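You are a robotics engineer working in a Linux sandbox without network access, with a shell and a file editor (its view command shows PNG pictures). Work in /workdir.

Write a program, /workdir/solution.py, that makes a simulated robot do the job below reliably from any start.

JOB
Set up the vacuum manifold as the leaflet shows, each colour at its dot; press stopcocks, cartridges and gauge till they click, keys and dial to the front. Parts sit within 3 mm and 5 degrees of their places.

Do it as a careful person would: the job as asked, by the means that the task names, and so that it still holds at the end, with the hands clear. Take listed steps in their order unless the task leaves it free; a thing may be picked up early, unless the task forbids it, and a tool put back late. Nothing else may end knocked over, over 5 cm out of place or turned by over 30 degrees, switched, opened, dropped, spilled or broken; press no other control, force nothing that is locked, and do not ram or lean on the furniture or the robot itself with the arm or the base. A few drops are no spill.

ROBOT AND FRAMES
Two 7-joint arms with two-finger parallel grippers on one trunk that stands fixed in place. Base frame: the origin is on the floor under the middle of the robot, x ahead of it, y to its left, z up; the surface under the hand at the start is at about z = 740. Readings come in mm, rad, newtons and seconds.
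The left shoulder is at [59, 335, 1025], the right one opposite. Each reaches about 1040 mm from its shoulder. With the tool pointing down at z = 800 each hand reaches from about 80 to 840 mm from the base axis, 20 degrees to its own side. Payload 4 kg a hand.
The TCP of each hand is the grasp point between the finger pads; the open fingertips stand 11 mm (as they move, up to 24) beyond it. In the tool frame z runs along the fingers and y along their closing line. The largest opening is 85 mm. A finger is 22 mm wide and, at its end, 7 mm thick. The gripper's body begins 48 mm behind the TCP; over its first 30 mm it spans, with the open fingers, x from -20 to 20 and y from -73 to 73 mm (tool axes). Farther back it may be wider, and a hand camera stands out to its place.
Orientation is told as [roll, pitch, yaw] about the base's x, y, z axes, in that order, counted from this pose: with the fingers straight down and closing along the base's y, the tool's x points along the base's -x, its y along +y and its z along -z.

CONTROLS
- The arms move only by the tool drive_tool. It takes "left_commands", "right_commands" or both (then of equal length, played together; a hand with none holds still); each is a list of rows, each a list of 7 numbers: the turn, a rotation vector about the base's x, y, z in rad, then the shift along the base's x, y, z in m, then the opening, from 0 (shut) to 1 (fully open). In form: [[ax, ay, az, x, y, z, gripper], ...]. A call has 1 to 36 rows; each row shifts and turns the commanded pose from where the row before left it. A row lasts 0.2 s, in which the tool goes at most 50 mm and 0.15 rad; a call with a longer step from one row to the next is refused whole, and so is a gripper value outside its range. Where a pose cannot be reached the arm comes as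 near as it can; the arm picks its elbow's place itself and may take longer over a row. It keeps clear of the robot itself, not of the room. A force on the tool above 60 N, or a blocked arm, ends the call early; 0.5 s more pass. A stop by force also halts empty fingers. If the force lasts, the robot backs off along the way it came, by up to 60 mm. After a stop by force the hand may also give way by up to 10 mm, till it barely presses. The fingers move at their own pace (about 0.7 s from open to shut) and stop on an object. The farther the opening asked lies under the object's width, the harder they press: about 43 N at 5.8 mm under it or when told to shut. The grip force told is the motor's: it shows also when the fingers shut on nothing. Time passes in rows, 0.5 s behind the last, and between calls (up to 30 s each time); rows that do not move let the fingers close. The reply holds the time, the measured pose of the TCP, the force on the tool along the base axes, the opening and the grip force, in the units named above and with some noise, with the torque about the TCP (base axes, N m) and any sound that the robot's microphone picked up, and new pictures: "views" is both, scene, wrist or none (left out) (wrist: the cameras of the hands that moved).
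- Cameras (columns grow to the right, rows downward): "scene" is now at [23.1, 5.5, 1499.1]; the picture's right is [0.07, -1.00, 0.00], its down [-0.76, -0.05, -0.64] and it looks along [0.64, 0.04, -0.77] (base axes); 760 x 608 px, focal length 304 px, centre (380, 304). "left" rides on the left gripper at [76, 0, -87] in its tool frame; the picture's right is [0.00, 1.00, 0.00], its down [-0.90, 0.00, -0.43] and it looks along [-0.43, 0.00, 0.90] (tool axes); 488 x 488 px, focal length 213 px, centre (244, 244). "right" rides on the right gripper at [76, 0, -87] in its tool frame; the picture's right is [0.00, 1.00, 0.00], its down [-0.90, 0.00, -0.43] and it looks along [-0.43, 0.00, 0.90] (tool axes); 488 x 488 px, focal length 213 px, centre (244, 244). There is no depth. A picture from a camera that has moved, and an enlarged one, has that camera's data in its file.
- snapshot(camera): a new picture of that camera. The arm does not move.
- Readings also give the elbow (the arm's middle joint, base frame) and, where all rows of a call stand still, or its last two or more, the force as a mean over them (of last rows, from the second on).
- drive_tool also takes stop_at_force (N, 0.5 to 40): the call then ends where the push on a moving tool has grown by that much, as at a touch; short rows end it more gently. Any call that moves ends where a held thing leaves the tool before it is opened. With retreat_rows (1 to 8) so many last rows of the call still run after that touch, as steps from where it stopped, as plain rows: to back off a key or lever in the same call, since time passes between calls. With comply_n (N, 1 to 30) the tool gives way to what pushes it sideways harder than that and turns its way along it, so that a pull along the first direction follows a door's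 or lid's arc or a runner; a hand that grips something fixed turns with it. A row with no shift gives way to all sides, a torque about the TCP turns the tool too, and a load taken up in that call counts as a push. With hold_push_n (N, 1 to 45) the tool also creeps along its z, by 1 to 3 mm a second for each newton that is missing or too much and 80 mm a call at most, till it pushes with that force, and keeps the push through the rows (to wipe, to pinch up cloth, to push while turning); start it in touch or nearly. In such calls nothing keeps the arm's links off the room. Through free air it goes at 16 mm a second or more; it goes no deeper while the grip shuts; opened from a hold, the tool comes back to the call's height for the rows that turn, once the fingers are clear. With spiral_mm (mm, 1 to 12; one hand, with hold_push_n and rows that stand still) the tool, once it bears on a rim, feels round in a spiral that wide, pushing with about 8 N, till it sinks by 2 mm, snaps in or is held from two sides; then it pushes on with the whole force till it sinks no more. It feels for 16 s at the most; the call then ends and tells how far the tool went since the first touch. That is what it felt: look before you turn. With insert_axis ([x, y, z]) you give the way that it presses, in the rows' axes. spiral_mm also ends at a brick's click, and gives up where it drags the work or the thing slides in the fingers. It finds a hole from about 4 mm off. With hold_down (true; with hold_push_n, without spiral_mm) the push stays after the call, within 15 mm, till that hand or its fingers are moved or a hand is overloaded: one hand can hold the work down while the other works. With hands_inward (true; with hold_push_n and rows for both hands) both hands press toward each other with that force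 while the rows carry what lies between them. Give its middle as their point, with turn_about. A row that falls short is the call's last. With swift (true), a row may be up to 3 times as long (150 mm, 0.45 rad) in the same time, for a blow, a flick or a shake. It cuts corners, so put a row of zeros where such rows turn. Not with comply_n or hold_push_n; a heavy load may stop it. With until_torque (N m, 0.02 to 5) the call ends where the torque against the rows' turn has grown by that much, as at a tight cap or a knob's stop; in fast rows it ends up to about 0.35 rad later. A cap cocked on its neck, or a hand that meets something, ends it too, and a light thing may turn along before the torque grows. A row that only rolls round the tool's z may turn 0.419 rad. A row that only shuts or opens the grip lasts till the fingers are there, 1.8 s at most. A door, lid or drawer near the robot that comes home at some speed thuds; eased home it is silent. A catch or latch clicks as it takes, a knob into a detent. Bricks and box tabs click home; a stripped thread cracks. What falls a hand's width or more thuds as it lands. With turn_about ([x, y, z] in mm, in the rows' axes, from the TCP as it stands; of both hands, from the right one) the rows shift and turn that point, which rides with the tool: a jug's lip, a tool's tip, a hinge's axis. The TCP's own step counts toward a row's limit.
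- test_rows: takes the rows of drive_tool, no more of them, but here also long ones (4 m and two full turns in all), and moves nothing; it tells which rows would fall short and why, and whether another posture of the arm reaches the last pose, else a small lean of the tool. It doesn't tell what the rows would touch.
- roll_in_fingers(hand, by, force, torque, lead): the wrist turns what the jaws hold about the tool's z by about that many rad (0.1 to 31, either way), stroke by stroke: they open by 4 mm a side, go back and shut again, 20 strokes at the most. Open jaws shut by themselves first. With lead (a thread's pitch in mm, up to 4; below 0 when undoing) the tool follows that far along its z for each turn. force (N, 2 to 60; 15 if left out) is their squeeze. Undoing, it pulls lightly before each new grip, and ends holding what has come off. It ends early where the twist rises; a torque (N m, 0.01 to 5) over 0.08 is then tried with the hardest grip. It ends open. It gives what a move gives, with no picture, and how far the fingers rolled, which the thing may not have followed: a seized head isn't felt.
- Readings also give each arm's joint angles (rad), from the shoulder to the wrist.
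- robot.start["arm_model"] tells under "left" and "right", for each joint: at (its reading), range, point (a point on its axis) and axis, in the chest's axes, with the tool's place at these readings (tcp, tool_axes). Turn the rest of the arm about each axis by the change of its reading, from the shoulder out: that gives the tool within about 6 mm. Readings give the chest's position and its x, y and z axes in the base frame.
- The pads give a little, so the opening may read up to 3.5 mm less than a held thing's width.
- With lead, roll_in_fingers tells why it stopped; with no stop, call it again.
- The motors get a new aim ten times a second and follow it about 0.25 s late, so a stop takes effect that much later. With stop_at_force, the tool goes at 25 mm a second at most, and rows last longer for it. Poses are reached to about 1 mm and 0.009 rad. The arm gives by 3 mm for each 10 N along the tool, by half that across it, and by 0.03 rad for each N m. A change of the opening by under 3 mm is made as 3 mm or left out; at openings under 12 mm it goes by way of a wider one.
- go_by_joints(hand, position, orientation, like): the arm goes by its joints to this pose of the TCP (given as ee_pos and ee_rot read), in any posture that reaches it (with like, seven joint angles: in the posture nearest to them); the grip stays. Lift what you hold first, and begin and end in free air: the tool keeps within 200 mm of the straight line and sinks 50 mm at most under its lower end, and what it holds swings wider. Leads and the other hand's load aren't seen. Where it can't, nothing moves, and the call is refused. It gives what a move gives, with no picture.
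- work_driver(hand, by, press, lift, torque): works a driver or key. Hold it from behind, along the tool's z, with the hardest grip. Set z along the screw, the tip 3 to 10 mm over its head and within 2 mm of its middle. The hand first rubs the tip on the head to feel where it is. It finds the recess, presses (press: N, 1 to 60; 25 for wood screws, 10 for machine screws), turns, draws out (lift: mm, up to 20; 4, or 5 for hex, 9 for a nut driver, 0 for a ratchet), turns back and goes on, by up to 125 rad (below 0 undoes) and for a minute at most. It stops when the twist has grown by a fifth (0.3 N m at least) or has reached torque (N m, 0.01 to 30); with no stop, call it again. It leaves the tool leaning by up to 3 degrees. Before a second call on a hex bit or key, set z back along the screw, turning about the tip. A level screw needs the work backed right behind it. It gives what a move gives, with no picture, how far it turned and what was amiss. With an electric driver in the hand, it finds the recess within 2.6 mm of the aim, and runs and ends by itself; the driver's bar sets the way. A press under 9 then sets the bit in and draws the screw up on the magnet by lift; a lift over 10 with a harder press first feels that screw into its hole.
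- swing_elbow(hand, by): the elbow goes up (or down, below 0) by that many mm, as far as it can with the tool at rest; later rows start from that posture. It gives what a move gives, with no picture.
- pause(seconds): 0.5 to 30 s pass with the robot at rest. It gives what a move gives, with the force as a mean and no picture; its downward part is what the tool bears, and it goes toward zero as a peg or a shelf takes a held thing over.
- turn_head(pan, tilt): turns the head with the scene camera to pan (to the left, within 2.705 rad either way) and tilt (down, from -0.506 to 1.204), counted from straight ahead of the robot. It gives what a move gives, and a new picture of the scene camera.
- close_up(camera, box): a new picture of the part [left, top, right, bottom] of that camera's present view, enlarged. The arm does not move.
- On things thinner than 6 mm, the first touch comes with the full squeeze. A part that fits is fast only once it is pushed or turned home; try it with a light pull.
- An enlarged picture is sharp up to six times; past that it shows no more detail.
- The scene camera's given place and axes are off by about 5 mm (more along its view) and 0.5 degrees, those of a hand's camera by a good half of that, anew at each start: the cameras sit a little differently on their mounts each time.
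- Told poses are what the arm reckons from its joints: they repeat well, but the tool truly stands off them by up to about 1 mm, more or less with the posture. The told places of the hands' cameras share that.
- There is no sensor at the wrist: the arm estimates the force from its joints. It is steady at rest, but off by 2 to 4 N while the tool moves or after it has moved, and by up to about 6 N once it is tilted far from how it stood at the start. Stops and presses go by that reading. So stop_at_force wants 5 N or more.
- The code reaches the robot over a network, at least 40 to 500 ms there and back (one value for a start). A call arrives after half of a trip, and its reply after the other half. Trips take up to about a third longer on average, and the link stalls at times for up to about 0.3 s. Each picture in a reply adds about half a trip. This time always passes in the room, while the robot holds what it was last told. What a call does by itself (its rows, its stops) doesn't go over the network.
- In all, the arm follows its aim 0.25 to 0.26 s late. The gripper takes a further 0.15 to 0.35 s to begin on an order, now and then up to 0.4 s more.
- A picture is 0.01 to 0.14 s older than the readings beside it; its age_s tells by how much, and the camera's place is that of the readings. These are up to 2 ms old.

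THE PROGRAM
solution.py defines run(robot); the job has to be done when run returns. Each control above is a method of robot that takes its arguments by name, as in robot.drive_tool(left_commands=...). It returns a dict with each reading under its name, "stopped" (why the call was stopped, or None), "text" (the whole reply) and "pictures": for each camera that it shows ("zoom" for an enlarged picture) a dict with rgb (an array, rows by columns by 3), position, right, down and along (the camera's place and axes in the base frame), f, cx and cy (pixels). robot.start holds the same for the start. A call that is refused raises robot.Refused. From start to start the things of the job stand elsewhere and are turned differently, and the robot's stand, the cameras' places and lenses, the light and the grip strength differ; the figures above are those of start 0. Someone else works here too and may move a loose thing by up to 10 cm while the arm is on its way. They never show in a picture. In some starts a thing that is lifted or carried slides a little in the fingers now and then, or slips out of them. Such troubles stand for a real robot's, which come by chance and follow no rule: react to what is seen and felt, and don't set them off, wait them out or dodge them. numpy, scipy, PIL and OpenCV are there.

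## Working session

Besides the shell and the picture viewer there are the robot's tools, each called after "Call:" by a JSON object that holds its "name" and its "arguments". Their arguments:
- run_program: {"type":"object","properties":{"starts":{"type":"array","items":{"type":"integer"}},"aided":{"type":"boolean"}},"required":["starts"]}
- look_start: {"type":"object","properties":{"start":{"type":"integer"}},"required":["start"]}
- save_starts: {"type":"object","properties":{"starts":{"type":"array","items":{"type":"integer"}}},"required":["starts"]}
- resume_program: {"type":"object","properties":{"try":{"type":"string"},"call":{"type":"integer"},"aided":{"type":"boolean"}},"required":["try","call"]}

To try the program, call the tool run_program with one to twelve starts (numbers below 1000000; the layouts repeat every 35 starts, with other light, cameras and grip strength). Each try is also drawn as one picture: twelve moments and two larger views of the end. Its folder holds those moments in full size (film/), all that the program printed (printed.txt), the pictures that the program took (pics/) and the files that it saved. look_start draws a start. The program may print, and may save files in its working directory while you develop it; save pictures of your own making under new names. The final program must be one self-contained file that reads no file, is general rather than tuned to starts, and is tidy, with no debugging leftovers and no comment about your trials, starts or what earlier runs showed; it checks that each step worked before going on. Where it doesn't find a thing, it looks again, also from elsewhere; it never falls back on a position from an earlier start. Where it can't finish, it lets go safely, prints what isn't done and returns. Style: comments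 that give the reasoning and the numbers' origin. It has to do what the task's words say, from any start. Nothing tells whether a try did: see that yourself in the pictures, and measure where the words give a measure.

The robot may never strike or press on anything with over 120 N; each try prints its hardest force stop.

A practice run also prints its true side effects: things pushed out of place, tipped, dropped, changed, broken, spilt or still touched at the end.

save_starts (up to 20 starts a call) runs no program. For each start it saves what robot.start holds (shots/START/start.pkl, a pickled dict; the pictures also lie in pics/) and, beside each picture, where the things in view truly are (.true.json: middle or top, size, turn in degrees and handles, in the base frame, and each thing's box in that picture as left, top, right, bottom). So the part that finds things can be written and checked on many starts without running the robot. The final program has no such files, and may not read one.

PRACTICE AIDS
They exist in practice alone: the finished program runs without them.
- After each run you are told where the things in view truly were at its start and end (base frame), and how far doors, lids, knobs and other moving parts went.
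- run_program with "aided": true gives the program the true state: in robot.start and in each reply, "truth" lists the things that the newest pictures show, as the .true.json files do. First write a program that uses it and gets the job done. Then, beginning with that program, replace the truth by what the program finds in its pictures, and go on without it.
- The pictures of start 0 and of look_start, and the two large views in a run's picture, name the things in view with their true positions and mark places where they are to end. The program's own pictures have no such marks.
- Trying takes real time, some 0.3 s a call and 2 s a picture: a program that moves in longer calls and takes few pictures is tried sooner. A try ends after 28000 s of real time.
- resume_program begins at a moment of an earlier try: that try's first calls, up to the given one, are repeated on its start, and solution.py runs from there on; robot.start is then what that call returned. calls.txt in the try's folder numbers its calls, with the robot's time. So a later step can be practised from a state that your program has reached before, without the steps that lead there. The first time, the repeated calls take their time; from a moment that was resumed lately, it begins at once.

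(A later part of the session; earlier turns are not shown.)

```bash
cd /workdir && cat src/g_job.py
```

```text
# ----------------------------------------------------------------------- job

ATTEMPTS = 14       # for each part


def goals_of(seats):
    """One seat's ways round, or the poses of many seats."""
    return seats[0].poses if len(seats) == 1 else np.array([seat.at for seat in seats])


class Job:
    def __init__(self, robot):
        self.link = Link(robot)
        self.room = room = Room(self.link)
        # The leaflet's steps 2 to 7. Step 1 only shows the base, which stays where it stands.
        self.steps = [
            {t: Seat(room.base, pose((STATION[t.colour], 0, 21)), turns=24) for t in room.vials},
            {room.chamber: Seat(room.base, pose((0, 0, 14)), turns=2)},
            {room.plate: Seat(room.chamber, pose((0, 0, 65)))},
            {t: Seat(room.plate, pose((STATION[t.colour], 0, 19)), clicks=True) for t in room.stopcocks},
            {room.gauge: Seat(room.plate, pose((GAUGE_STATION, 0, 19.5)), clicks=True)},
            {t: Seat(host, pose((0, 0, 25)), turns=24, clicks=True)
             for t, host in zip(room.cartridges, room.stopcocks)}]
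        self.clicked, self.done = set(), set()

    def prepare(self):
        room = self.room
        for hand in room.hands:
            hand.unwind()       # the last joint starts near one end of its range
        for hand in room.hands:
            hand.cross(hand.rows(between(hand.shoulder, hand.at, hand.rest)), room.table[0, 1])
        self.link('turn_head', pan=0.14, tilt=0.9)      # to the middle of the work area
        if not any(room.calibrate() for _ in range(3)):
            raise Trouble('the cameras do not agree on where the base is')
        room.survey()

    # ---- choosing

    def choose(self, thing, seats, penalty=0, anew=False, start=None):
        """The best plan to take a part to one of these seats: from where it is, or as it is held;
        or else `anew` from a stopover, which is at `start` if that is known."""
        room, hand = self.room, None if anew else self.room.holder(thing)
        if hand:
            options = Options(inv(hand.hold)[None], [hand.style], np.zeros(1))
        else:
            start = start if anew else thing.at
            options = grasps(thing, np.eye(4) if start is None else start)
        if seats[0].clicks:
            options = for_pushing(options)
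        goals = goals_of(seats)
        options = options._replace(costs=options.costs + room.whim(len(options.costs)) * (not hand))
        penalty = penalty + room.whim(len(goals)) * (len(goals) > 1)
        return min((best_plan(hand, room.heights(hand, [thing]), start, goals, options, penalty)
                    for hand in ([hand] if hand else room.hands)),
                   key=lambda plan: plan.cost + plan.hand.handicap)

    def table_seats(self, thing, stances):
        """Free places on the table, well away from its edges."""
        room = self.room
        spots = grid(origin(room.base.at), 400, 50)
        spots = spots[in_area(spots, room.table, 120 + thing.size / 2)]
        poses = (pose(spots)[:, None] @ stances).reshape(-1, 4, 4)
        free = room.heights(without=[thing]).lift(carry(poses, thing.shape.skin(15)), 25) < 1
        return [Seat(None, at) for at in poses[free]]

    def stands(self, thing):
        """Places to stand a part up and take it anew: its rack's free slots, or else the table."""
        if not thing.home:
            return self.table_seats(thing, spin(circle(1 if thing.kind in ROUND else 8)))
        slots = [t.home for t in self.room.things if t.kind == thing.kind
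                 and (t is thing or t.host is not t.home.host)]
        return [Seat(slot.host, slot.local @ spin(a)) for slot in slots for a in circle(12)]

    def beds(self, thing):
        """Places to lay a fallen part down, the same side up."""
        flat = inv(level_frame(thing.kind, thing.at))
        flat = raised(flat, -thing.shape.moved(flat).corners()[..., 2].min())
        return self.table_seats(thing, spin(circle(12)) @ flat)

    def as_held(self, thing):
        """Places to lower a part onto the table, tilted as it is."""
        stance = raised(attitude(thing.at), thing.at[2, 3] - thing.placed.corners()[..., 2].min())
        return self.table_seats(thing, spin(circle(8)) @ stance)

    def relay(self, thing, stops, seats, best):
        """(plan, stopover) on the way to one of these seats, if that beats `best`."""
        if len(stops) < 2 or not seats:
            return best
        starts = goals_of(stops)[:, None]
        options = grasps(thing, stops[0].at)
        tools, _, costs = for_pushing(options) if seats[0].clicks else options
        onward = np.min([(costs + strain(hand.shoulder, starts @ tools)
                          + strain(hand.shoulder, goals_of(seats)[:, None] @ tools).min(0)).min(1)
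                         for hand in self.room.hands], 0)
        for _ in range(8):
            plan = self.choose(thing, stops, onward + 3)
            if plan.cost >= best[0].cost:
                break
            # The second leg's cost was a guess that left crowding out.
            stop = stops[plan.goal]
            extra = self.choose(thing, seats, anew=True, start=stop.at).cost - onward[plan.goal]
            if plan.cost + extra < best[0].cost:
                best = plan._replace(cost=plan.cost + extra), stop
            if extra < 4:
                break
            onward[norm(origin(starts[:, 0]) - origin(stop.at)) < 1] += extra
        return best

    def plan(self, thing, seat, doubt=0):
        """A plan and the seat that it leads to: the part's own, or else a stopover.
        `doubt` adds to the cost of going straight there."""
        direct = self.choose(thing, [seat])
        best = direct._replace(cost=direct.cost + doubt), seat
        if best[0].cost > 9:
            best = self.relay(thing, self.stands(thing), [seat], best)
        if np.isinf(best[0].cost) and thing.fallen:
            best = self.relay(thing, self.beds(thing), self.stands(thing), best)
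        return best

    def sequence(self, step):
        """The order in which the parts of a step get least in each other's way."""
        def effort(thing):
            cost = self.choose(thing, [step[thing]]).cost
            return cost if cost < 9 else min(cost, 7 + self.choose(thing, [step[thing]], anew=True).cost, 50)

        @lru_cache
        def best(todo):
            options = []
            for thing in todo:
                cost, before, thing.at = effort(thing), thing.at, step[thing].at
                later, order = best(tuple(t for t in todo if t is not thing))
                thing.at = before
                options.append((cost + later, [thing] + order))
            return min(options, key=lambda option: option[0], default=(0, []))

        return best(tuple(step))[1]

    # ---- taking

    def pick(self, thing, seat):
        """Takes the part up, in a way that suits this seat. Tells whether there is such a way."""
        room = self.room
        plan, _ = self.plan(thing, seat)
        if np.isfinite(plan.cost):
            self.glance(plan.hand, thing, thing.at @ plan.grasp, plan.grip.widths[1])
            plan, _ = self.plan(thing, seat)
        if np.isinf(plan.cost):
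            return False
        hand, heights, (shut, open_) = plan.hand, room.heights(plan.hand), plan.grip.widths
        tool = thing.at @ plan.grasp
        above = heights.lift(carry(tool, np.vstack(hand_skin(shut, open_))), 8) + 12
        room.travel(hand, raised(tool, above), open_)
        # A last look, from where the arm's own error is nearly that of the grasp.
        if not room.confirm(room.view(hand, around(thing)), thing):
            raise Trouble(f'the {thing.name} is not where it was')
        tool = thing.at @ plan.grasp
        hand.settle(raised(tool, above))
        if hand.shift((origin(tool) - origin(hand.at)) * Z, 5, stop_at_force=10):
            if hand.at[2, 3] > tool[2, 3] + 2:
                hand.shift(above * Z)
                thing.root.found = False
                raise Trouble(f'the fingers met something over the {thing.name}')
            tool[2, 3] = hand.at[2, 3] + 1      # it was what the part rests on
        hand.settle(tool, tries=2)
        hand.grip(0)
        if abs(hand.width - shut + 0.3) > 2.5:
            width = hand.width
            hand.grip(max(width + 5, open_))
            hand.shift(above * Z, 20)
            thing.found = False
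            raise Trouble(f'the fingers shut to {width} mm, which is not the {thing.name}')
        # The fingers have centred the part and squared it; its height is still that of its seat.
        hold = inv(hand.at) @ thing.at
        rolls = hand.rolls and not thing.fallen
        squared = spin(rotvec(hand.at @ inv(thing.at @ plan.grasp))[2] * (not rolls), thing.at[2, :3])
        thing.at = hand.at @ pose(-origin(hold @ plan.grasp)[1] * Y) @ hold @ squared
        view = room.view(hand, around(thing))
        if view.shows(thing):
            share, at = room.at_height(view, thing, 3, [X, Y], [rad(4 if rolls else 0.1) * Z])
            thing.at = at if share > SURE_EDGES else thing.at
        hand.take(thing, plan.grip)
        hand.shift((ENTRY[thing.kind] + 5) * Z, 6)
        return True

    def shove(self, thing):
        """Pushes a fallen part 25 mm along with the shut fingers, to where it has more room."""
        room, skin, options = self.room, thing.placed.skin(3), []
        # That is low on a part that lies, and topples one that stands on its head.
        centre = thing.middle + (np.ptp(skin[:, 2]) / 4 - 7.5) * Z
        tips = pinches(0, circle(12), rad([0, -25, 25]), 0)
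        for hand in room.hands:
            heights, beside = room.heights(hand, [thing]), room.heights(hand)
            for way, gap in itertools.product(spin(circle(24))[:, :3, 0], (13, 18)):
                start = pose(centre - (((centre - skin) @ way).max() + gap) * way)
                tight = sum(3 * (heights.lift(skin + 25 * way, margin) > 2) for margin in Heights.MARGINS)
                costs = tight + strain(hand.shoulder, start @ tips)
                if in_area(centre + 40 * way, room.table, 60) or way @ (origin(room.base.at) - centre) > 0:
                    options += [(cost, hand, heights, beside, start @ tip, (gap + 15) * way)
                                for cost, tip in zip(costs, tips)]
        best = np.inf, None, None, None
        for cost, hand, heights, beside, tool, push in sorted(options, key=lambda option: option[0]):
            if cost < best[0] and np.isfinite(beside.crowding(tool, (0, 0))):
                cost += max(heights.crowding(pose(share * push) @ tool, (0, 0)) for share in (0, 0.5, 1))
                best = min(best, (cost, hand, tool, push), key=lambda option: option[0])
        _, hand, tool, push = best
        if not hand:
            raise Trouble(f'there is no way to get at the {thing.name}')
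        room.travel(hand, raised(tool, room.clear_height(hand, room.heights(hand), tool, 0)), 0)
        if not hand.shift((origin(tool) - origin(hand.at)) * Z, 5, stop_at_force=10):
            hand.shift(push, 3, stop_at_force=8)
        thing.found = False

    def glance(self, hand, thing, tool, opening=None):
        """Measures a thing, and checks on all else in view, with the hand already turned as it
        is in `tool`. If the thing is not there, it looks once more from elsewhere."""
        room = self.room
        _, tool = room.viewpoint(hand, thing, attitude(tool)[None])
        for tool in (tool, None):
            if tool is None:
                room.look_at(thing, hand)
            else:
                room.travel(hand, tool, opening)
            view = room.view(hand)
            room.review(view)
            if room.missing():
                break
            if room.track(view, thing, 12):
                if thing.kind == 'stopcock':
                    thing.at = room.find_key(room.view(hand, around(thing)), thing, thing.at, np.pi)
                return
        else:
            if thing.host in room.racks and room.track(view, thing.host, 5):
                thing.host = None       # the rack is still there, so the part has left it
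            thing.root.found = False
        raise Trouble('moved: ' + ', '.join(thing.name for thing in room.missing()))

    # ---- putting

    def sight(self, hand, seat):
        """Measures the seat from over it, where the camera's error is that which it had in
        measuring the part. Gives the view, if it showed the seat."""
        room, thing = self.room, hand.load
        # A rack has few edges, so it takes a wider view.
        mark = Thing('seat', rod(70 if seat.host in room.racks else 30, (0, 1), 'any'),
                     at=raised(seat.at, ENTRY[thing.kind]))
        view = room.view(hand, around(thing, mark))
        if not seat.frame or thing is room.plate or room.track(view, seat.frame, 5):
            return view
        self.glance(hand, seat.frame, hand.at)

    def approach(self, hand, seat, aside):
        """Brings the part over its seat, `aside` mm toward the seat's back."""
        room, thing = self.room, hand.load
        for _ in range(3):
            plan = self.choose(thing, [seat])
            if np.isinf(plan.cost):
                raise Trouble(f'the {thing.name} does not go to its place held like this')
            tool = pose(aside * seat.at[:3, 1]) @ seat.poses[plan.goal] @ plan.grasp
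            if seat.frame and thing is room.plate:      # from above, it hides its seat
                self.glance(hand, seat.frame, tool)
            before = seat.at
            room.travel(hand, raised(tool, room.clear_height(hand, room.heights(hand), tool)))
            if self.sight(hand, seat) and norm(origin(seat.at) - origin(before)) < 8:
                return
        raise Trouble(f'the place of the {thing.name} keeps moving')

    def on_rim(self, hand, seat, aside=0):
        """The tool's pose when the part just touches its seat's mouth."""
        thing = hand.load
        offset = ENTRY[thing.kind] * Z * bool(seat.host) + aside * seat.at[:3, 1]
        return pose(offset) @ seat.nearest(thing.at) @ inv(hand.hold)

    def feel(self, hand, seat, aside):
        """Sets the part on the rim beside its seat's mouth. That tells how far it has slid down
        in the fingers, which the camera sees poorly. Tells whether the rim was there."""
        tool = self.on_rim(hand, seat, aside)
        hand.settle(raised(tool, hand.at[2, 3] - tool[2, 3]), tries=2)
        hand.sink(tool[2, 3])
        slide = hand.at[2, 3] - tool[2, 3]
        met = -3 < slide < 15
        if met:
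            # Nothing slides up by itself; a lower touch is the mouth's taper.
            hand.hold = inv(hand.at) @ raised(hand.at @ hand.hold, -max(slide, -1))
        return met

    def follow(self, hand, view):
        """Measures the part in the hand, whose height has been felt. It may also have slid
        sideways along the pads, swung about their closing line or rolled; each is believed only
        where it fits clearly better. Tells whether the part sits about as was thought."""
        thing, closing = hand.load, hand.at[:3, 1]
        if not view.shows(thing):
            return True
        far = 7 if thing.small or not hand.rolls else 15    # a roll of 8 degrees, at the plate's ends
        trials = [self.room.at_height(view, thing, reach, [slide * np.cross(closing, Z), 0.3 * closing],
                                      [rad(swing) * closing, rad(max(swing, 2) * hand.rolls) * Z])
                  for slide, swing, reach in ((0.5, 0.3, 2), (4, 0.3, 6), (4, 5, far))]
        before, best = thing.at, max(share for share, _ in trials)
        at = next(at for share, at in trials if share > best - 0.1)
        if best > (0.55 if norm(origin(at) - origin(before)) < 3 else 0.7):
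            thing.at = at
        if thing.kind == 'stopcock':
            # Once it has clicked it can't be turned. The pads let the key roll by 25 degrees.
            thing.at = self.room.find_key(view, thing, thing.at, rad(32))
        change, hand.hold = inv(before) @ thing.at, inv(hand.at) @ thing.at
        return norm(origin(change)) < 3 and tilt(change) < rad(2) and abs(heading(change)) < rad(4)

    def line_up(self, hand, seat):
        """Brings the part to just over its seat's mouth, with its place in the hand made sure."""
        # 5.5 mm aside, a tip is 4 mm from both the mouth and the outside of the narrowest rim.
        for aside in (5.5, -5.5, 5.5):
            self.approach(hand, seat, aside)
            clicks, met = self.link.clicks, self.feel(hand, seat, aside)
            if self.link.clicks > clicks:
                return      # it was off by as much, and has gone in
            hand.shift(max(self.on_rim(hand, seat)[2, 3] - hand.at[2, 3] + 4, 4) * Z, 4)
            view = self.sight(hand, seat)
            if view and self.follow(hand, view) and met:
                return
        raise Trouble(f'the {hand.load.name} does not meet the rim of its place')

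    def enter(self, hand, seat):
        """Lowers the part into its seat, and feels round where it catches on the rim."""
        thing, firm, clicks = hand.load, hand.style.firm, self.link.clicks
        tool, entry = self.on_rim(hand, seat), ENTRY[thing.kind]
        rim = tool[2, 3]
        # A tight tip sticks up to 2 mm short of where its catch begins; too deep, it is outside.
        depth, slack = (entry - PUSH_FITS[thing.kind], 2.2) if seat.clicks else (entry + 0.5, 2.5)

        def inside():
            return self.link.clicks > clicks or abs(rim - hand.at[2, 3] - depth) < slack

        # In a weak grip the part would swing if its tip were dragged over the rim, so it is set
        # down at one spot after another.
        for offset in grid(3 * Z, 3.3, 1.5):
            hand.settle(pose(offset) @ tool)
            free = hand.force
            hand.sink(rim - entry)
            if firm or hand.at[2, 3] < rim - 0.5:
                break
            hand.shift(3 * Z)
        if not inside():
            hand.wiggle(1.5 if firm else 2.5)
        if firm and not inside():
            hand.shift((0, 0, 0), hold_push_n=10, spiral_mm=4, insert_axis=[0, 0, -1])
            hand.unload(free)
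            hand.sink(rim - entry)
        if not inside():
            # A wedged tip would lift the plate, so it is shaken free while that is still in its seat.
            hand.wiggle(2, rise=4)
            hand.shift((entry + 2) * Z, 4)
            raise Trouble(f'the {thing.name} does not go in')
        if seat.clicks and self.link.clicks == clicks:
            # The pads slip at about 30 N, and a part in a weak grip tips over much sooner.
            hand.press(free, 26 if firm else 12, rim - entry - 3, origin(hand.at))

    def place(self, hand, seat):
        """Puts the part in, pressed as hard as the grip allows, and lets go."""
        thing, clicks = hand.load, self.link.clicks
        if not seat.host:
            self.approach(hand, seat, 0)
            hand.sink(self.on_rim(hand, seat)[2, 3])
        else:
            self.line_up(hand, seat)
            if self.link.clicks == clicks:
                self.enter(hand, seat)
        if seat.clicks and self.link.clicks > clicks:
            self.clicked.add(thing)
        hand.load, thing.host, thing.at = None, seat.host, seat.nearest(thing.at)
        if thing.kind == 'chamber' and seat.host:
            thing.at = seat.at      # it is the same both ways round; the plate's seat is not
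        hand.grip(hand.style.widths[1])
        hand.shift(max(self.room.clear_height(hand, self.room.heights(hand), hand.at), 10) * Z, 12)

    def push_home(self, thing, seat, at):
        """Draws the top of a part that stands at this pose over its seat with the fingertips, and
        presses till it clicks. A push fit has enough play to lean by 7 degrees even after that."""
        room, lean = self.room, carry(at, thing.height * Z) - carry(seat.at, thing.height * Z)
        plan = min((best_plan(hand, room.heights(hand, [thing]), None, seat.at[None], pokes(thing))
                    for hand in room.hands),
                   key=lambda plan: plan.cost + plan.hand.resting + plan.hand.handicap)
        if np.isinf(plan.cost):
            raise Trouble(f'there is no way to press on the {thing.name}')
        hand = plan.hand
        room.travel(hand, raised(seat.at @ plan.grasp, 20), plan.grip.widths[0])
        if not room.track(room.view(hand, around(thing, margin=40)), seat.frame, 5):
            raise Trouble(f'the {seat.frame.name} is not where it was')
        tool = seat.at @ plan.grasp
        hand.settle(pose(lean + 8 * Z) @ tool)
        free, clicks = hand.force, self.link.clicks
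        hand.sink(tool[2, 3] + lean[2])
        if self.link.clicks == clicks:      # push fits take 45 N at the most
            hand.press(free, 15 if thing in self.clicked else 50, tool[2, 3] - 4, origin(tool))
        hand.shift(20 * Z, 10)
        if self.link.clicks > clicks:
            self.clicked.add(thing)

    # ---- checking

    def check(self, thing, seat):
        """Measures how the part sits, if need be from a second side. Gives its error as a share
        of the job's 3 mm and 5 degrees, and its pose; the error is infinite if it doesn't show."""
        room, best = self.room, (np.inf, None)
        for twists in ((-60, 0, 60), (-100, 100)):
            hand = room.look_at(thing, twists=twists)
            view = room.view(hand, around(thing))
            if not room.track(view, seat.frame, 5):
                self.glance(hand, seat.frame, hand.at)
                continue
            share, at = room.in_seat(view, thing, fast=thing in self.clicked or not seat.clicks)
            if share > SURE_EDGES:
                if thing.kind == 'stopcock':
                    at = room.find_key(view, thing, at, rad(32))
                miss = inv(seat.nearest(at)) @ at
                angle = tilt(miss) if thing.kind in ROUND else norm(rotvec(miss))
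                # The height shows poorly through glass; it has been felt, or told by the click.
                error = max(norm(origin(miss) * (1, 1, 0.4)) / 3, angle / rad(5))
                if error < best[0]:
                    best = error, at
            if best[0] < 1:
                break
        return best

    def secure(self, thing, seat):
        """Makes sure that a part which has been put in sits right and fast. One that doesn't is
        left marked as loose, to be put in anew, unless it has clicked and can't be moved."""
        error, at = self.check(thing, seat)
        for _ in range(3):
            if at is None or not seat.clicks:
                break
            miss = inv(seat.at) @ at
            facing = thing.kind in ROUND or abs(heading(miss)) < rad(4)
            if not (tilt(miss) > rad(2.5) if thing in self.clicked else facing):
                break
            self.push_home(thing, seat, at)
            error, at = self.check(thing, seat)
        if thing in self.clicked or (error < 1 and not seat.clicks):
            return error < 1
        thing.host, thing.found, thing.at = None, at is not None, thing.at if at is None else at
        raise Trouble(f'the {thing.name} does not sit right')

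    # ---- the whole

    def install(self, thing, seat, may_wait=False):
        """Gets a part into its place, starting from wherever each mishap leaves it."""
        room, misses = self.room, 0
        room.troubles.clear()
        for hand in room.hands:
            hand.handicap = 0
        for _ in range(ATTEMPTS):
            with carrying_on(room.troubles):
                if room.missing():
                    room.survey()
                if thing.host is not seat.host and not room.holder(thing):
                    misses = 0
                    if not self.pick(thing, seat):
                        if may_wait:
                            return
                        if thing.host or not thing.small:
                            break
                        self.shove(thing)
                if room.holder(thing):
                    # After two misses the part is stood in its rack and taken anew, to get a better
                    # hold; if it won't go in there either, it is put on the table.
                    misses += 1
                    if misses > 4:
                        self.set_down(room.holder(thing), self.as_held(thing))
                    else:
                        plan, bound = self.plan(thing, seat, doubt=50 * (misses > 2))
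                        self.place(plan.hand, bound)
                if thing.host is seat.host:
                    if self.secure(thing, seat):
                        self.done.add(thing)
                    return
        raise Trouble(f'gave up on the {thing.name}')

    def work(self):
        self.prepare()
        for step in self.steps:
            # A part that can't be got at waits till the others of its step are out of its way.
            for thing in self.sequence(step):
                self.install(thing, step[thing], may_wait=True)
            for thing, seat in step.items():
                if thing.host is not seat.host:
                    self.install(thing, seat)
        # The plate only lies on the chamber, and all the pressing was done on it.
        plate = self.room.plate
        if self.check(plate, self.steps[2][plate])[0] > 1:
            self.done.discard(plate)

    def set_down(self, hand, seats):
        """Puts what the hand holds in the best of these places. It may topple there."""
        thing = hand.load
        plan = self.choose(thing, seats) if seats else None
        if not plan or np.isinf(plan.cost):
            raise Trouble(f'there is no place for the {thing.name}')
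        self.place(hand, seats[plan.goal if len(seats) > 1 else 0])
        thing.found = False

    def wind_up(self):
        """Frees the hands and clears them away, and tells what isn't done."""
        for hand, places in itertools.product(self.room.hands, (self.stands, self.as_held)):
            if hand.load:
                with carrying_on():
                    self.set_down(hand, places(hand.load))
        for hand in self.room.hands:
            with carrying_on():
                self.room.travel(hand, hand.rest)
        left = [thing.name for step in self.steps for thing in step if thing not in self.done]
        print('not done: ' + ', '.join(left) if left else 'the manifold is set up')


def run(robot):
    job = Job(robot)
    with carrying_on():
        job.work()
    job.wind_up()
```

```bash
cd /workdir && cat src/f_room.py
```

```text
# ---------------------------------------------------------------------- room

# A thing counts as found from this colour score and this share of its edges on. Right matches
# come to about twice as much; wrong ones fail at least one of the two.
SURE_SCORE, SURE_EDGES = 0.2, 0.45


def around(*things, margin=15):
    """Points that frame these things with some room to spare."""
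    return np.vstack([thing.middle + (thing.size / 2 + margin) * np.vstack([np.eye(3), -np.eye(3)])
                      for thing in things])


class Room:
    """Knows where everything is, keeps that up to date, and moves the hands through it."""

    def __init__(self, link):
        self.link = link
        self.hands = [Hand(link, side) for side in ('left', 'right')]
        self.camera, self.table = Camera(shift=6, turn=0.5), WORK_AREA
        self.troubles = []      # with the part now being put in
        self.base, self.plate = Thing('base', base_shape()), Thing('plate', plate_shape())
        self.chamber, self.gauge = Thing('chamber', chamber_shape()), Thing('gauge', gauge_shape())
        self.leaflet = Thing('leaflet', leaflet_shape())
        self.racks = [Thing('rack', rack_shape(length)) for length in SLOTS]
        self.vials, self.stopcocks, self.cartridges = (
            [Thing(kind, shape(colour), colour) for colour in COLOURS] for kind, shape in (
                ('vial', vial_shape), ('stopcock', stopcock_shape), ('cartridge', cartridge_shape)))
        # In the order in which they are looked for: what is found can't be taken for the rest.
        self.things = [self.base, self.plate, self.leaflet, *self.racks, self.gauge,
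                       *self.stopcocks, *self.cartridges, self.chamber, *self.vials]

    # ---- the model

    def solids(self, without=()):
        return union(t.placed for t in self.things if t.known and t not in without)

    def stack(self, thing):
        """The thing with all that stands in it."""
        return [thing] + [t for t in self.things if t.found and t.host and t.host.rests_on(thing)]

    def move(self, thing, to):
        change = to @ inv(thing.at)
        for member in self.stack(thing):
            member.at = change @ member.at

    def whole(self, thing):
        """A stand-in that has the shape of the thing's whole stack."""
        shape = union(t.shape.moved(inv(thing.at) @ t.at) for t in self.stack(thing))
        return thing.copy(shape)

    def holder(self, thing):
        return next((hand for hand in self.hands if hand.load is thing), None)

    def heights(self, hand=None, without=()):
        """What stands on the table; for a hand that includes the other one at rest."""
        solids = self.solids([hand and hand.load, *without])
        if hand:
            other = self.hands[hand is self.hands[0]]
            solids += other.shape.moved(other.rest)
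        return Heights(solids, self.leaflet, self.table)

    def whim(self, count):
        """Random costs, so that what keeps going wrong is tried in another way each time."""
        repeats = len(self.troubles) - len(set(self.troubles))
        return np.random.default_rng(repeats).random(count) * min(2 * repeats, 8)

    # ---- moving

    def clear_height(self, hand, heights, tools, *openings):
        """How far the hand with its load has to rise from these poses to pass over everything."""
        points = np.vstack(hand_skin(round(hand.width), *openings))
        if hand.load:
            points = np.vstack([points, carry(hand.hold, hand.load.shape.skin(6))])
        return heights.lift(carry(tools, points), 15) + 15

    def travel(self, hand, goal, opening=None):
        """Goes straight up, across at a clear height and straight down. A load is kept as low as
        that allows, so that it doesn't fall far if it slips."""
        other = self.hands[hand is self.hands[0]]
        if goal is not hand.rest and not other.resting:
            self.travel(other, other.rest)
        if hand.flipped:
            hand.unwind()
        way = between(hand.shoulder, hand.at, goal)
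        opening = hand.opening if opening is None else opening
        lift = self.clear_height(hand, self.heights(hand), way, opening or round(hand.width))
        need = way[:, 2, 3] + lift
        if need.max() > 1150:
            hand.fail('has no way to go')
        if hand.load:
            need = np.maximum(maximum_filter(need, 3), min(way[[0, -1], 2, 3]))
            way[:, 2, 3] = np.minimum(np.maximum.accumulate(need), np.maximum.accumulate(need[::-1])[::-1])
        else:
            way[:, 2, 3] = np.maximum(way[:, 2, 3], np.max(need[lift > 0], initial=0))
        # The arm rounds corners off, so it waits a row at each.
        step = 30 if hand.load else 45
        rows = hand.rows([hand.at, way[0], way[0]], step)
        hand.opening = opening
        stopped = hand.cross(rows + hand.rows([*way, way[-1], goal], step), self.table[0, 1])
        if stopped or norm(origin(hand.at) - origin(goal)) > 10:
            hand.fail(f'did not get there ({stopped})')

    def park(self):
        for hand in self.hands:
            if not hand.resting:
                self.travel(hand, hand.rest)

    # ---- looking

    def view(self, hand, points=None):
        picture = hand.picture(points)
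        return View(picture, hand.camera, hand.shape.moved(hand.at)).balance(self.solids())

    def overview(self):
        """The table as the head sees it, enlarged four times, put together from six tiles."""
        self.park()
        tiles = [[self.link('close_up', camera='scene', box=[u, v, u + 190, v + 152])['pictures']['zoom']
                  for u in (95, 285, 475)] for v in (170, 322)]
        picture = dict(tiles[0][0], rgb=np.vstack([np.hstack([t['rgb'] for t in row]) for row in tiles]))
        blind = union(hand.shape.moved(hand.at) for hand in self.hands)
        view = View(picture, self.camera, blind).balance(self.solids())
        self.table = table_area(view)
        return view

    def viewpoint(self, hand, thing, attitudes):
        """(cost, tool pose) for a good look at a thing: near, in the clear part of the picture,
        and from about 40 degrees off the vertical, since a vial's band shows only from the side."""
        middle, reach = thing.middle, 140 + 0.4 * thing.size
        spots = np.vstack([grid(middle + height * Z, 150, 50) for height in (60, 100, 140, 180)])
        tools = (pose(spots)[:, None] @ attitudes).reshape(-1, 4, 4)
        eyes = tools @ hand.eye
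        sight = middle - origin(eyes)
        right, down, along = (dot(sight, eyes[:, :3, i]) for i in range(3))
        slant = np.arccos(-unit(sight)[:, 2])
        along = np.maximum(along, 1)
        cost = (strain(hand.shoulder, tools) + ((norm(sight) - reach) / 50) ** 2
                + ((slant - rad(38)) / rad(8 if thing.kind == 'vial' else 14)) ** 2
                + (right / along / 0.4) ** 2 + ((down / along + 0.2) / 0.25) ** 2 + self.whim(len(tools)))
        if thing.kind == 'stopcock':        # the key's direction shows best from the front or back
            cost += 10 * (unit(sight) @ thing.at[:3, 0]) ** 2
        heights, skin = self.heights(hand), thing.placed.skin(thing.size / 8)
        others = self.solids([hand.load, *self.stack(thing)])
        load = hand.load.shape.moved(hand.hold) if hand.load else union([])
        best = np.inf, None
        for i in np.argsort(cost)[:80]:
            if cost[i] >= best[0]:
                break
            if (self.clear_height(hand, heights, tools[i], hand.FULL_WIDTH) <= 0
                    and not heights.crowding(tools[i], (hand.FULL_WIDTH,)) > 1):
                rays = skin - origin(eyes[i])
                screens = others + load.moved(tools[i])
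                hidden = screens.cast(origin(eyes[i]), unit(rays))[0] < norm(rays) - 3
                best = min(best, (cost[i] + 8 * hidden.mean(), tools[i]), key=lambda b: b[0])
        return best

    def look_at(self, thing, hand=None, twists=(-60, 0, 60)):
        """Takes a hand to where it sees the thing well; gives that hand."""
        options = []
        for hand in [hand] if hand else self.hands:
            outward = spin(np.arctan2(*(thing.middle - hand.shoulder)[1::-1]))
            attitudes = np.array([outward @ spin(rad(lean), Y) @ spin(rad(180 + twist)) @ DOWN
                                  for lean in (15, 0, -15, -30, -45) for twist in twists])
            options.append((*self.viewpoint(hand, thing, attitudes), hand))
        _, tool, hand = min(options, key=lambda o: o[0] + 2 * o[2].resting + o[2].handicap)
        if tool is None:
            raise Trouble(f'there is no view of the {thing.name}')
        self.travel(hand, tool)
        return hand

    def trial(self, view, thing, motions, reach):
        """(share of edges found, pose) of a fit that starts up to `reach` mm off."""
        # A rack's shadow looks much like the rack, so what stands in it is measured with it.
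        copy, own = (self.whole(thing), self.stack(thing)) if thing in self.racks else (thing.copy(), [thing])
        span = int(np.clip(reach * view.scale(thing.middle), 4, 30))
        shares = fit([view], {copy: motions}, self.solids(own), (span, span, max(span // 2, 4), 4, 3))
        return shares[copy], copy.at

    def at_height(self, view, thing, reach, slides=(6 * X, 6 * Y), turns=(rad(5) * Z,)):
        """A trial of something whose height is known. Seen from the side, the last millimetre of
        that height would pass for a slide or a swing, so there it is left open during the fit."""
        slant = np.arccos(-unit(thing.middle - origin(view.at))[2])
        play = min(0.3 * np.tan(slant) ** 2, 2) * Z
        share, at = self.trial(view, thing, freedom(thing.at, [*slides, play], turns), reach)
        return share, raised(at, thing.at[2, 3] - at[2, 3])

    def in_seat(self, view, thing, fast):
        """A trial of a part that has been put in. Unless it is `fast`, a push fit may stand up to
        6 mm proud; it may also lean, which takes a tall one's top out of one fit's reach."""
        leans = [(0, 0, 0)] + [rad(6) * way for way in spin(circle(6))[:, :3, 0] if thing.kind in PUSH_FITS]
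        home, trials = thing.at, []
        for proud, lean in itertools.product((0,) if fast else (0, PUSH_FITS[thing.kind] + 1), leans):
            thing.at = home @ pose(proud * Z, lean)
            loose = freedom(thing.at, [0.5 * X, 0.5 * Y, 3 * Z], rad([2 * X, 2 * Y, 5 * Z]))
            trials.append(self.trial(view, thing, loose, reach=4))
        thing.at, best = home, max(share for share, _ in trials)
        return next(trial for trial in trials if trial[0] > best - 0.08)    # ties go to the plainer start

    def measure(self, view, thing, reach, least=SURE_EDGES):
        """Moves the thing to where it fits the view; tells whether it does."""
        share, at = self.at_height(view, thing, reach)
        if share > least:
            self.move(thing, at)
        return share > least

    def spot(self, view, thing, stances, places, step, least=(SURE_SCORE, SURE_EDGES)):
        """Searches by colours, then fits the edges; tells whether the thing was found."""
        before, labels = thing.at, view.unexplained(self.solids(self.stack(thing)))
        score, at = search(view, labels, self.whole(thing), stances, places, step)
        if score < least[0]:
            return False
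        self.move(thing, at)
        found, thing.found = thing.found, True
        if self.measure(view, thing, 2 + thing.size / 30, least[1]):
            return True
        self.move(thing, before)
        thing.found = found
        return False

    def track(self, view, thing, radius):
        """Looks for a thing within this distance of where it was: by its edges alone, which
        also works where it shows only in part, and unless that fits well, by its colours too."""
        share, at = self.at_height(view, thing, min(radius, 3 + thing.size / 60))
        least = 0.33 if thing in self.racks else SURE_EDGES     # a rack's shadow takes one side's edges
        if share < 0.8 and self.spot(view, thing, [attitude(thing.at)], grid(origin(thing.at), radius, 2),
                                     2, least=(0.1, max(share, least))):
            return True
        if share > least:
            self.move(thing, at)
        return share > least

    def confirm(self, view, thing):
        """Tells from close by whether a thing is still in its place, and measures it if that can
        be done. Only the chamber's end walls tell whether it has been pushed lengthwise; about
        0.6 of their edges show where they are, and up to 0.25 seem to where they are not."""
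        if thing is self.chamber:
            ends = thing.copy(thing.shape[1::2])
            loose = freedom(ends.at, [2 * ends.at[:3, 0], ends.at[:3, 1]], [])
            return fit([view], {ends: loose}, self.solids([thing]), (6, 4, 3))[ends] > 0.28
        return not view.shows(thing) or self.track(view, thing, 6)

    def find_key(self, view, stopcock, at, within):
        """This pose of a stopcock, turned by up to `within` to where its key shows. The body fits
        whichever way the small key points, so each turn is rated by the area, in square mm, in
        which the key would explain the picture better than what is behind it. That also goes for
        a shadow, and not for a black key with a sheen, so a sharp outline counts as well."""
        eye, middle, key = origin(view.at), carry(at, 17 * Z), stopcock.shape[-2:]
        span = np.arange(-21, 21, 0.4) * view.scale(middle)
        square = np.rint(view.pixel(middle) + np.dstack(np.meshgrid(span, span))).astype(int)
        q = np.clip(square, 0, view.size - 1).reshape(-1, 2)
        rays, turns = view.rays(q), np.arange(-within, within + 0.01, rad(2))
        others = self.solids([stopcock]) + view.blind + stopcock.shape[:-2].moved(at)
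        depth, behind, _ = view.within(others, q.min(0), q.max(0)).cast(eye, rays)
        covers = np.array([key.moved(at @ spin(turn)).cast(eye, rays)[0] < depth for turn in turns])
        covers &= view.inside(square).ravel()
        shown, masks = covers.any(0), covers.reshape(-1, len(span), len(span))
        areas = 0.4 ** 2 * covers[:, shown] @ view.favour(q[shown], PAINT[stopcock.colour], behind[shown])
        outlines = masks & ~minimum_filter(masks, (1, 3, 3))
        sharp = view.sharpness(q.reshape(square.shape), behind.reshape(masks[0].shape))
        rating = areas + 3 * 0.4 * (outlines * sharp).sum((1, 2))
        if rating.max() < 1.5:      # it is hidden, so it gets the least turn that would hide it
            return at @ spin(turns[(rating - 20 * abs(turns)).argmax()])
        # Of two peaks that are much alike, the nearer one is taken. It is flat, so its middle counts.
        peak = (rating * (1 - 0.1 * abs(turns))).argmax()
        aside = wrapped(turns - turns[peak])
        weights = np.maximum(rating - 0.8 * rating[peak], 0) * (abs(aside) < rad(15))
        return at @ spin(turns[peak] + np.average(aside, weights=weights))

    def review(self, view):
        """Marks as lost whatever this view shows to be gone from its place. A sheen can wash
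        out a thing's colours, so its edges have to be gone as well."""
        for thing in self.things:
            if thing.found and not thing.host and not self.holder(thing) and view.shows(thing):
                labels = view.unexplained(self.solids(self.stack(thing)))
                score, _ = matches(view, labels, self.whole(thing), [attitude(thing.at)],
                                   grid(origin(thing.at), 6, 1.5))[0]
                thing.found = score > -0.2 or self.at_height(view, thing, reach=4)[0] > 0.6

    def find(self, view, thing, least=(SURE_SCORE, SURE_EDGES)):
        """Looks all over the table for a thing that stands on it."""
        step = 3 if thing.small else 6
        places = grid(np.append(self.table.mean(0), TABLE_Z), 800, step)
        stances = spin(np.zeros(1) if thing.kind in ROUND else circle(60))
        if thing is self.leaflet:       # it only has to be kept clear of, so its colours will do
            places, stances, least = places + 200 * X, spin(rad(np.arange(-120, -59, 3))), (least[0], -1)
        places = places[(in_area(places, self.table) | (thing is self.leaflet))
                        & view.inside(view.pixel(places))]
        if thing is not self.leaflet and self.leaflet.found:
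            places = places[self.heights().lift(places[:, None], 2) < 1]
        return len(places) > 0 and self.spot(view, thing, stances, places, step, least)

    def resting_places(self, centre, radius, step, without=()):
        """Spots on the table and on what stands on it, short of the leaflet."""
        heights, places = self.heights(without=without), grid(centre, radius, step)
        places[:, 2] = heights.ground(places)
        return places[(heights.lift(places[:, None], 2) < 1) & (places[:, 2] < TABLE_Z + 110)
                      & in_area(places, self.table)]

    def find_fallen(self, view, thing):
        """Looks for a part that may lie or stand any way round, and on anything."""
        places = self.resting_places(thing.middle, 700, 5)
        places = places[view.inside(view.pixel(places))]
        if not len(places):
            return
        thing.host = None
        stances = np.vstack([thing.stances(tilt_, 5) for tilt_ in rad([0, 90, 180] if thing.small else [0])])
        score, at = search(view, view.unexplained(self.solids()), thing, stances, places, 5)
        if score < SURE_SCORE:
            return
        # It is measured from close by; right fits have 0.7 of their edges, wrong ones up to 0.6.
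        mark = Thing('mark', rod(thing.size / 2, both(7), 'any'), at=pose(carry(at, thing.height / 2 * Z)))
        best = SURE_EDGES
        for twists in ((-60, 0, 60), (-100, 100)):
            if best < 0.7:
                close = self.view(self.look_at(mark, twists=twists), around(mark, margin=30))
                for share, at in self.guesses(close, thing, origin(mark.at)):
                    if share > best:
                        best, thing.at, thing.found = share, at, True

    def guesses(self, view, thing, spot):
        """Yields (share of edges found, pose) for a part near this spot, one for each tilt."""
        others, places = self.solids([thing]), self.resting_places(spot, 30, 3, [thing])
        labels, heights = view.unexplained(others), self.heights(without=[thing])
        part = Thing(thing.kind, thing.shape, thing.colour)
        for tilt_ in rad([0, 60, 90, 120, 180] if thing.small else [0]):
            score, part.at = search(view, labels, part, part.stances(tilt_, 3), places, 3)
            if score < SURE_SCORE:
                continue
            for spans in ((24, 18, 14), (14, 10, 6), (6, 4, 3)):
                if part.kind == 'stopcock' and spans[0] < 10:
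                    part.at = self.find_key(view, thing, part.at, np.pi)
                loose = freedom(part.at, 4 * np.eye(3), rad(10) * np.eye(3), about=part.middle)
                share = fit([view], {part: loose}, others, spans)[part]
            upright = tilt(part.at) < rad(8)
            if upright:
                part.at = pose(carry(part.at, 10 * Z) - 10 * Z) @ spin(heading(part.at))
            # One view tells the distance to 3 mm or so. The part is moved along the line of sight
            # till it touches what is under it; what is beside it doesn't count.
            skin, sight = part.placed.skin(2), part.middle - origin(view.at)
            under = heights.ground(skin + 4.5 * np.array([X, -X, Y, -Y])[:, None]).min(0)
            gap = min((skin[:, 2] - under).min() + part.depths(upright), key=abs)
            yield share, pose(-gap * (abs(gap) < 8) * sight / sight[2]) @ part.at

    def find_rack(self, view, rack, parts):
        """Finds a rack as it is stocked, and which part is in which slot. It takes three of
        them to make sure of a rack."""
        def slot(x, part):
            return pose((x, 0, RACK_TOP - ENTRY[part.kind]))

        holes = SLOTS[round(rack.size)]
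        if not rack.found:
            # The long rack is told from the short one, and end from end, by its gauge.
            bare = rack.copy(rack.shape + union(t.shape.moved(slot(holes[-1], t))
                                                for t in parts if t is self.gauge))
            if not self.find(view, bare, least=(SURE_SCORE, 0)):
                return
            rack.at = bare.at
        labels = view.unexplained(self.solids([rack, *parts]))
        for part in parts:
            part.host = rack
        best = [[matches(view, labels, part, [attitude(rack.at)],
                         grid(origin(rack.at @ slot(x, part)), 15, 1.5), 1)[0] for x in holes]
                for part in parts]
        scores = np.array([[score for score, _ in row] for row in best])
        pairs = [(i, k) for i, k in zip(*linear_sum_assignment(-scores)) if scores[i, k] > SURE_SCORE]
        if len(pairs) < 3:
            return
        offsets = [origin(best[i][k][1]) - origin(rack.at @ slot(holes[k], parts[i])) for i, k in pairs]
        rack.found = True
        self.move(rack, pose(np.median(offsets, 0)) @ rack.at)
        for i, k in pairs:
            parts[i].home = Seat(rack, slot(holes[k], parts[i]), turns=24)
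            parts[i].at, parts[i].found = parts[i].home.at, True
        self.measure(view, rack, reach=5)

    def take_stock(self, view):
        """Looks in this view for all that is not known."""
        stock = dict(zip(self.racks, ([self.gauge, *self.stopcocks], self.cartridges)))
        for thing in self.things:
            if any(part.home is None for part in stock.get(thing, ())):
                self.find_rack(view, thing, stock[thing])
            elif not thing.found:
                if thing.kind not in PUSH_FITS and not (thing.seen and thing.small):
                    self.find(view, thing)
                if thing.seen and not thing.found and thing.kind in ENTRY:
                    self.find_fallen(view, thing)

    def missing(self, wanted=None):
        return [thing for thing in wanted or self.things if not thing.found]

    def survey(self, wanted=None):
        """Looks for all that is not known: with the head, then from the hands till the wanted
        things are found. Gives the head's view."""
        overview = self.overview()
        self.review(overview)
        self.take_stock(overview)
        last = [thing.middle[:2] for thing in self.missing(wanted) if thing.seen]
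        sweep = self.table[0] + [(250, 1000), (520, 1000), (520, 690), (250, 690), (250, 380), (520, 380)]
        for x, y in (*last, *sweep):
            if self.missing(wanted):
                # Aiming 40 mm over the table keeps the fingers above anything that is not yet known.
                area = Thing('area', rod(130, (0, 1), 'any'), at=pose((x, y, TABLE_Z + 40)))
                with carrying_on():
                    self.take_stock(self.view(self.look_at(area)))
        if self.missing(wanted):
            raise Trouble('not found: ' + ', '.join(thing.name for thing in self.missing(wanted)))
        return overview

    def calibrate(self):
        """Works out how the three cameras sit. Seen with a hand turned three ways, the base
        seems to wander by that camera's offset; the fit stops that. Tells whether it worked."""
        views = [self.survey([self.base, self.leaflet])]
        for hand, twist in itertools.product(self.hands, (-75, 0, 75)):
            self.look_at(self.base, hand, [twist])
            views.append(self.view(hand, self.base.placed.corners().reshape(-1, 3)))
        self.park()
        base, rest, leads = self.base.copy(), self.solids([self.base]), []
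        for view in views:
            _, base.at = search(view, view.unexplained(rest), base, [attitude(self.base.at)],
                                grid(origin(self.base.at), 30, 2), 2)
            adrift = freedom(base.at, 4 * np.eye(3), rad(0.7) * np.eye(3))
            if fit([view], {base: adrift}, rest, (14, 10, 6, 4))[base] > SURE_EDGES:
                leads.append(edges(view, base, rest, 3))
        base.at, cameras = self.base.at, [self.camera] + [hand.camera for hand in self.hands]
        # What the head saw before it was calibrated is up to 20 mm off.
        for thing in self.things:
            thing.found, thing.at, thing.host, thing.home = False, np.eye(4), None, None
        # The base's edges lie close side by side, so each view keeps to those that it has matched
        # by itself. The arm is up to 1 mm off in each, so they need agree to 2.5 pixels only.
        level = freedom(base.at, [6 * X, 6 * Y], [rad(5) * Z])
        return len(leads) >= len(views) - 1 and fit(
            views, {base: level}, rest, (60, 15), cameras, leads)[base] > SURE_EDGES
```

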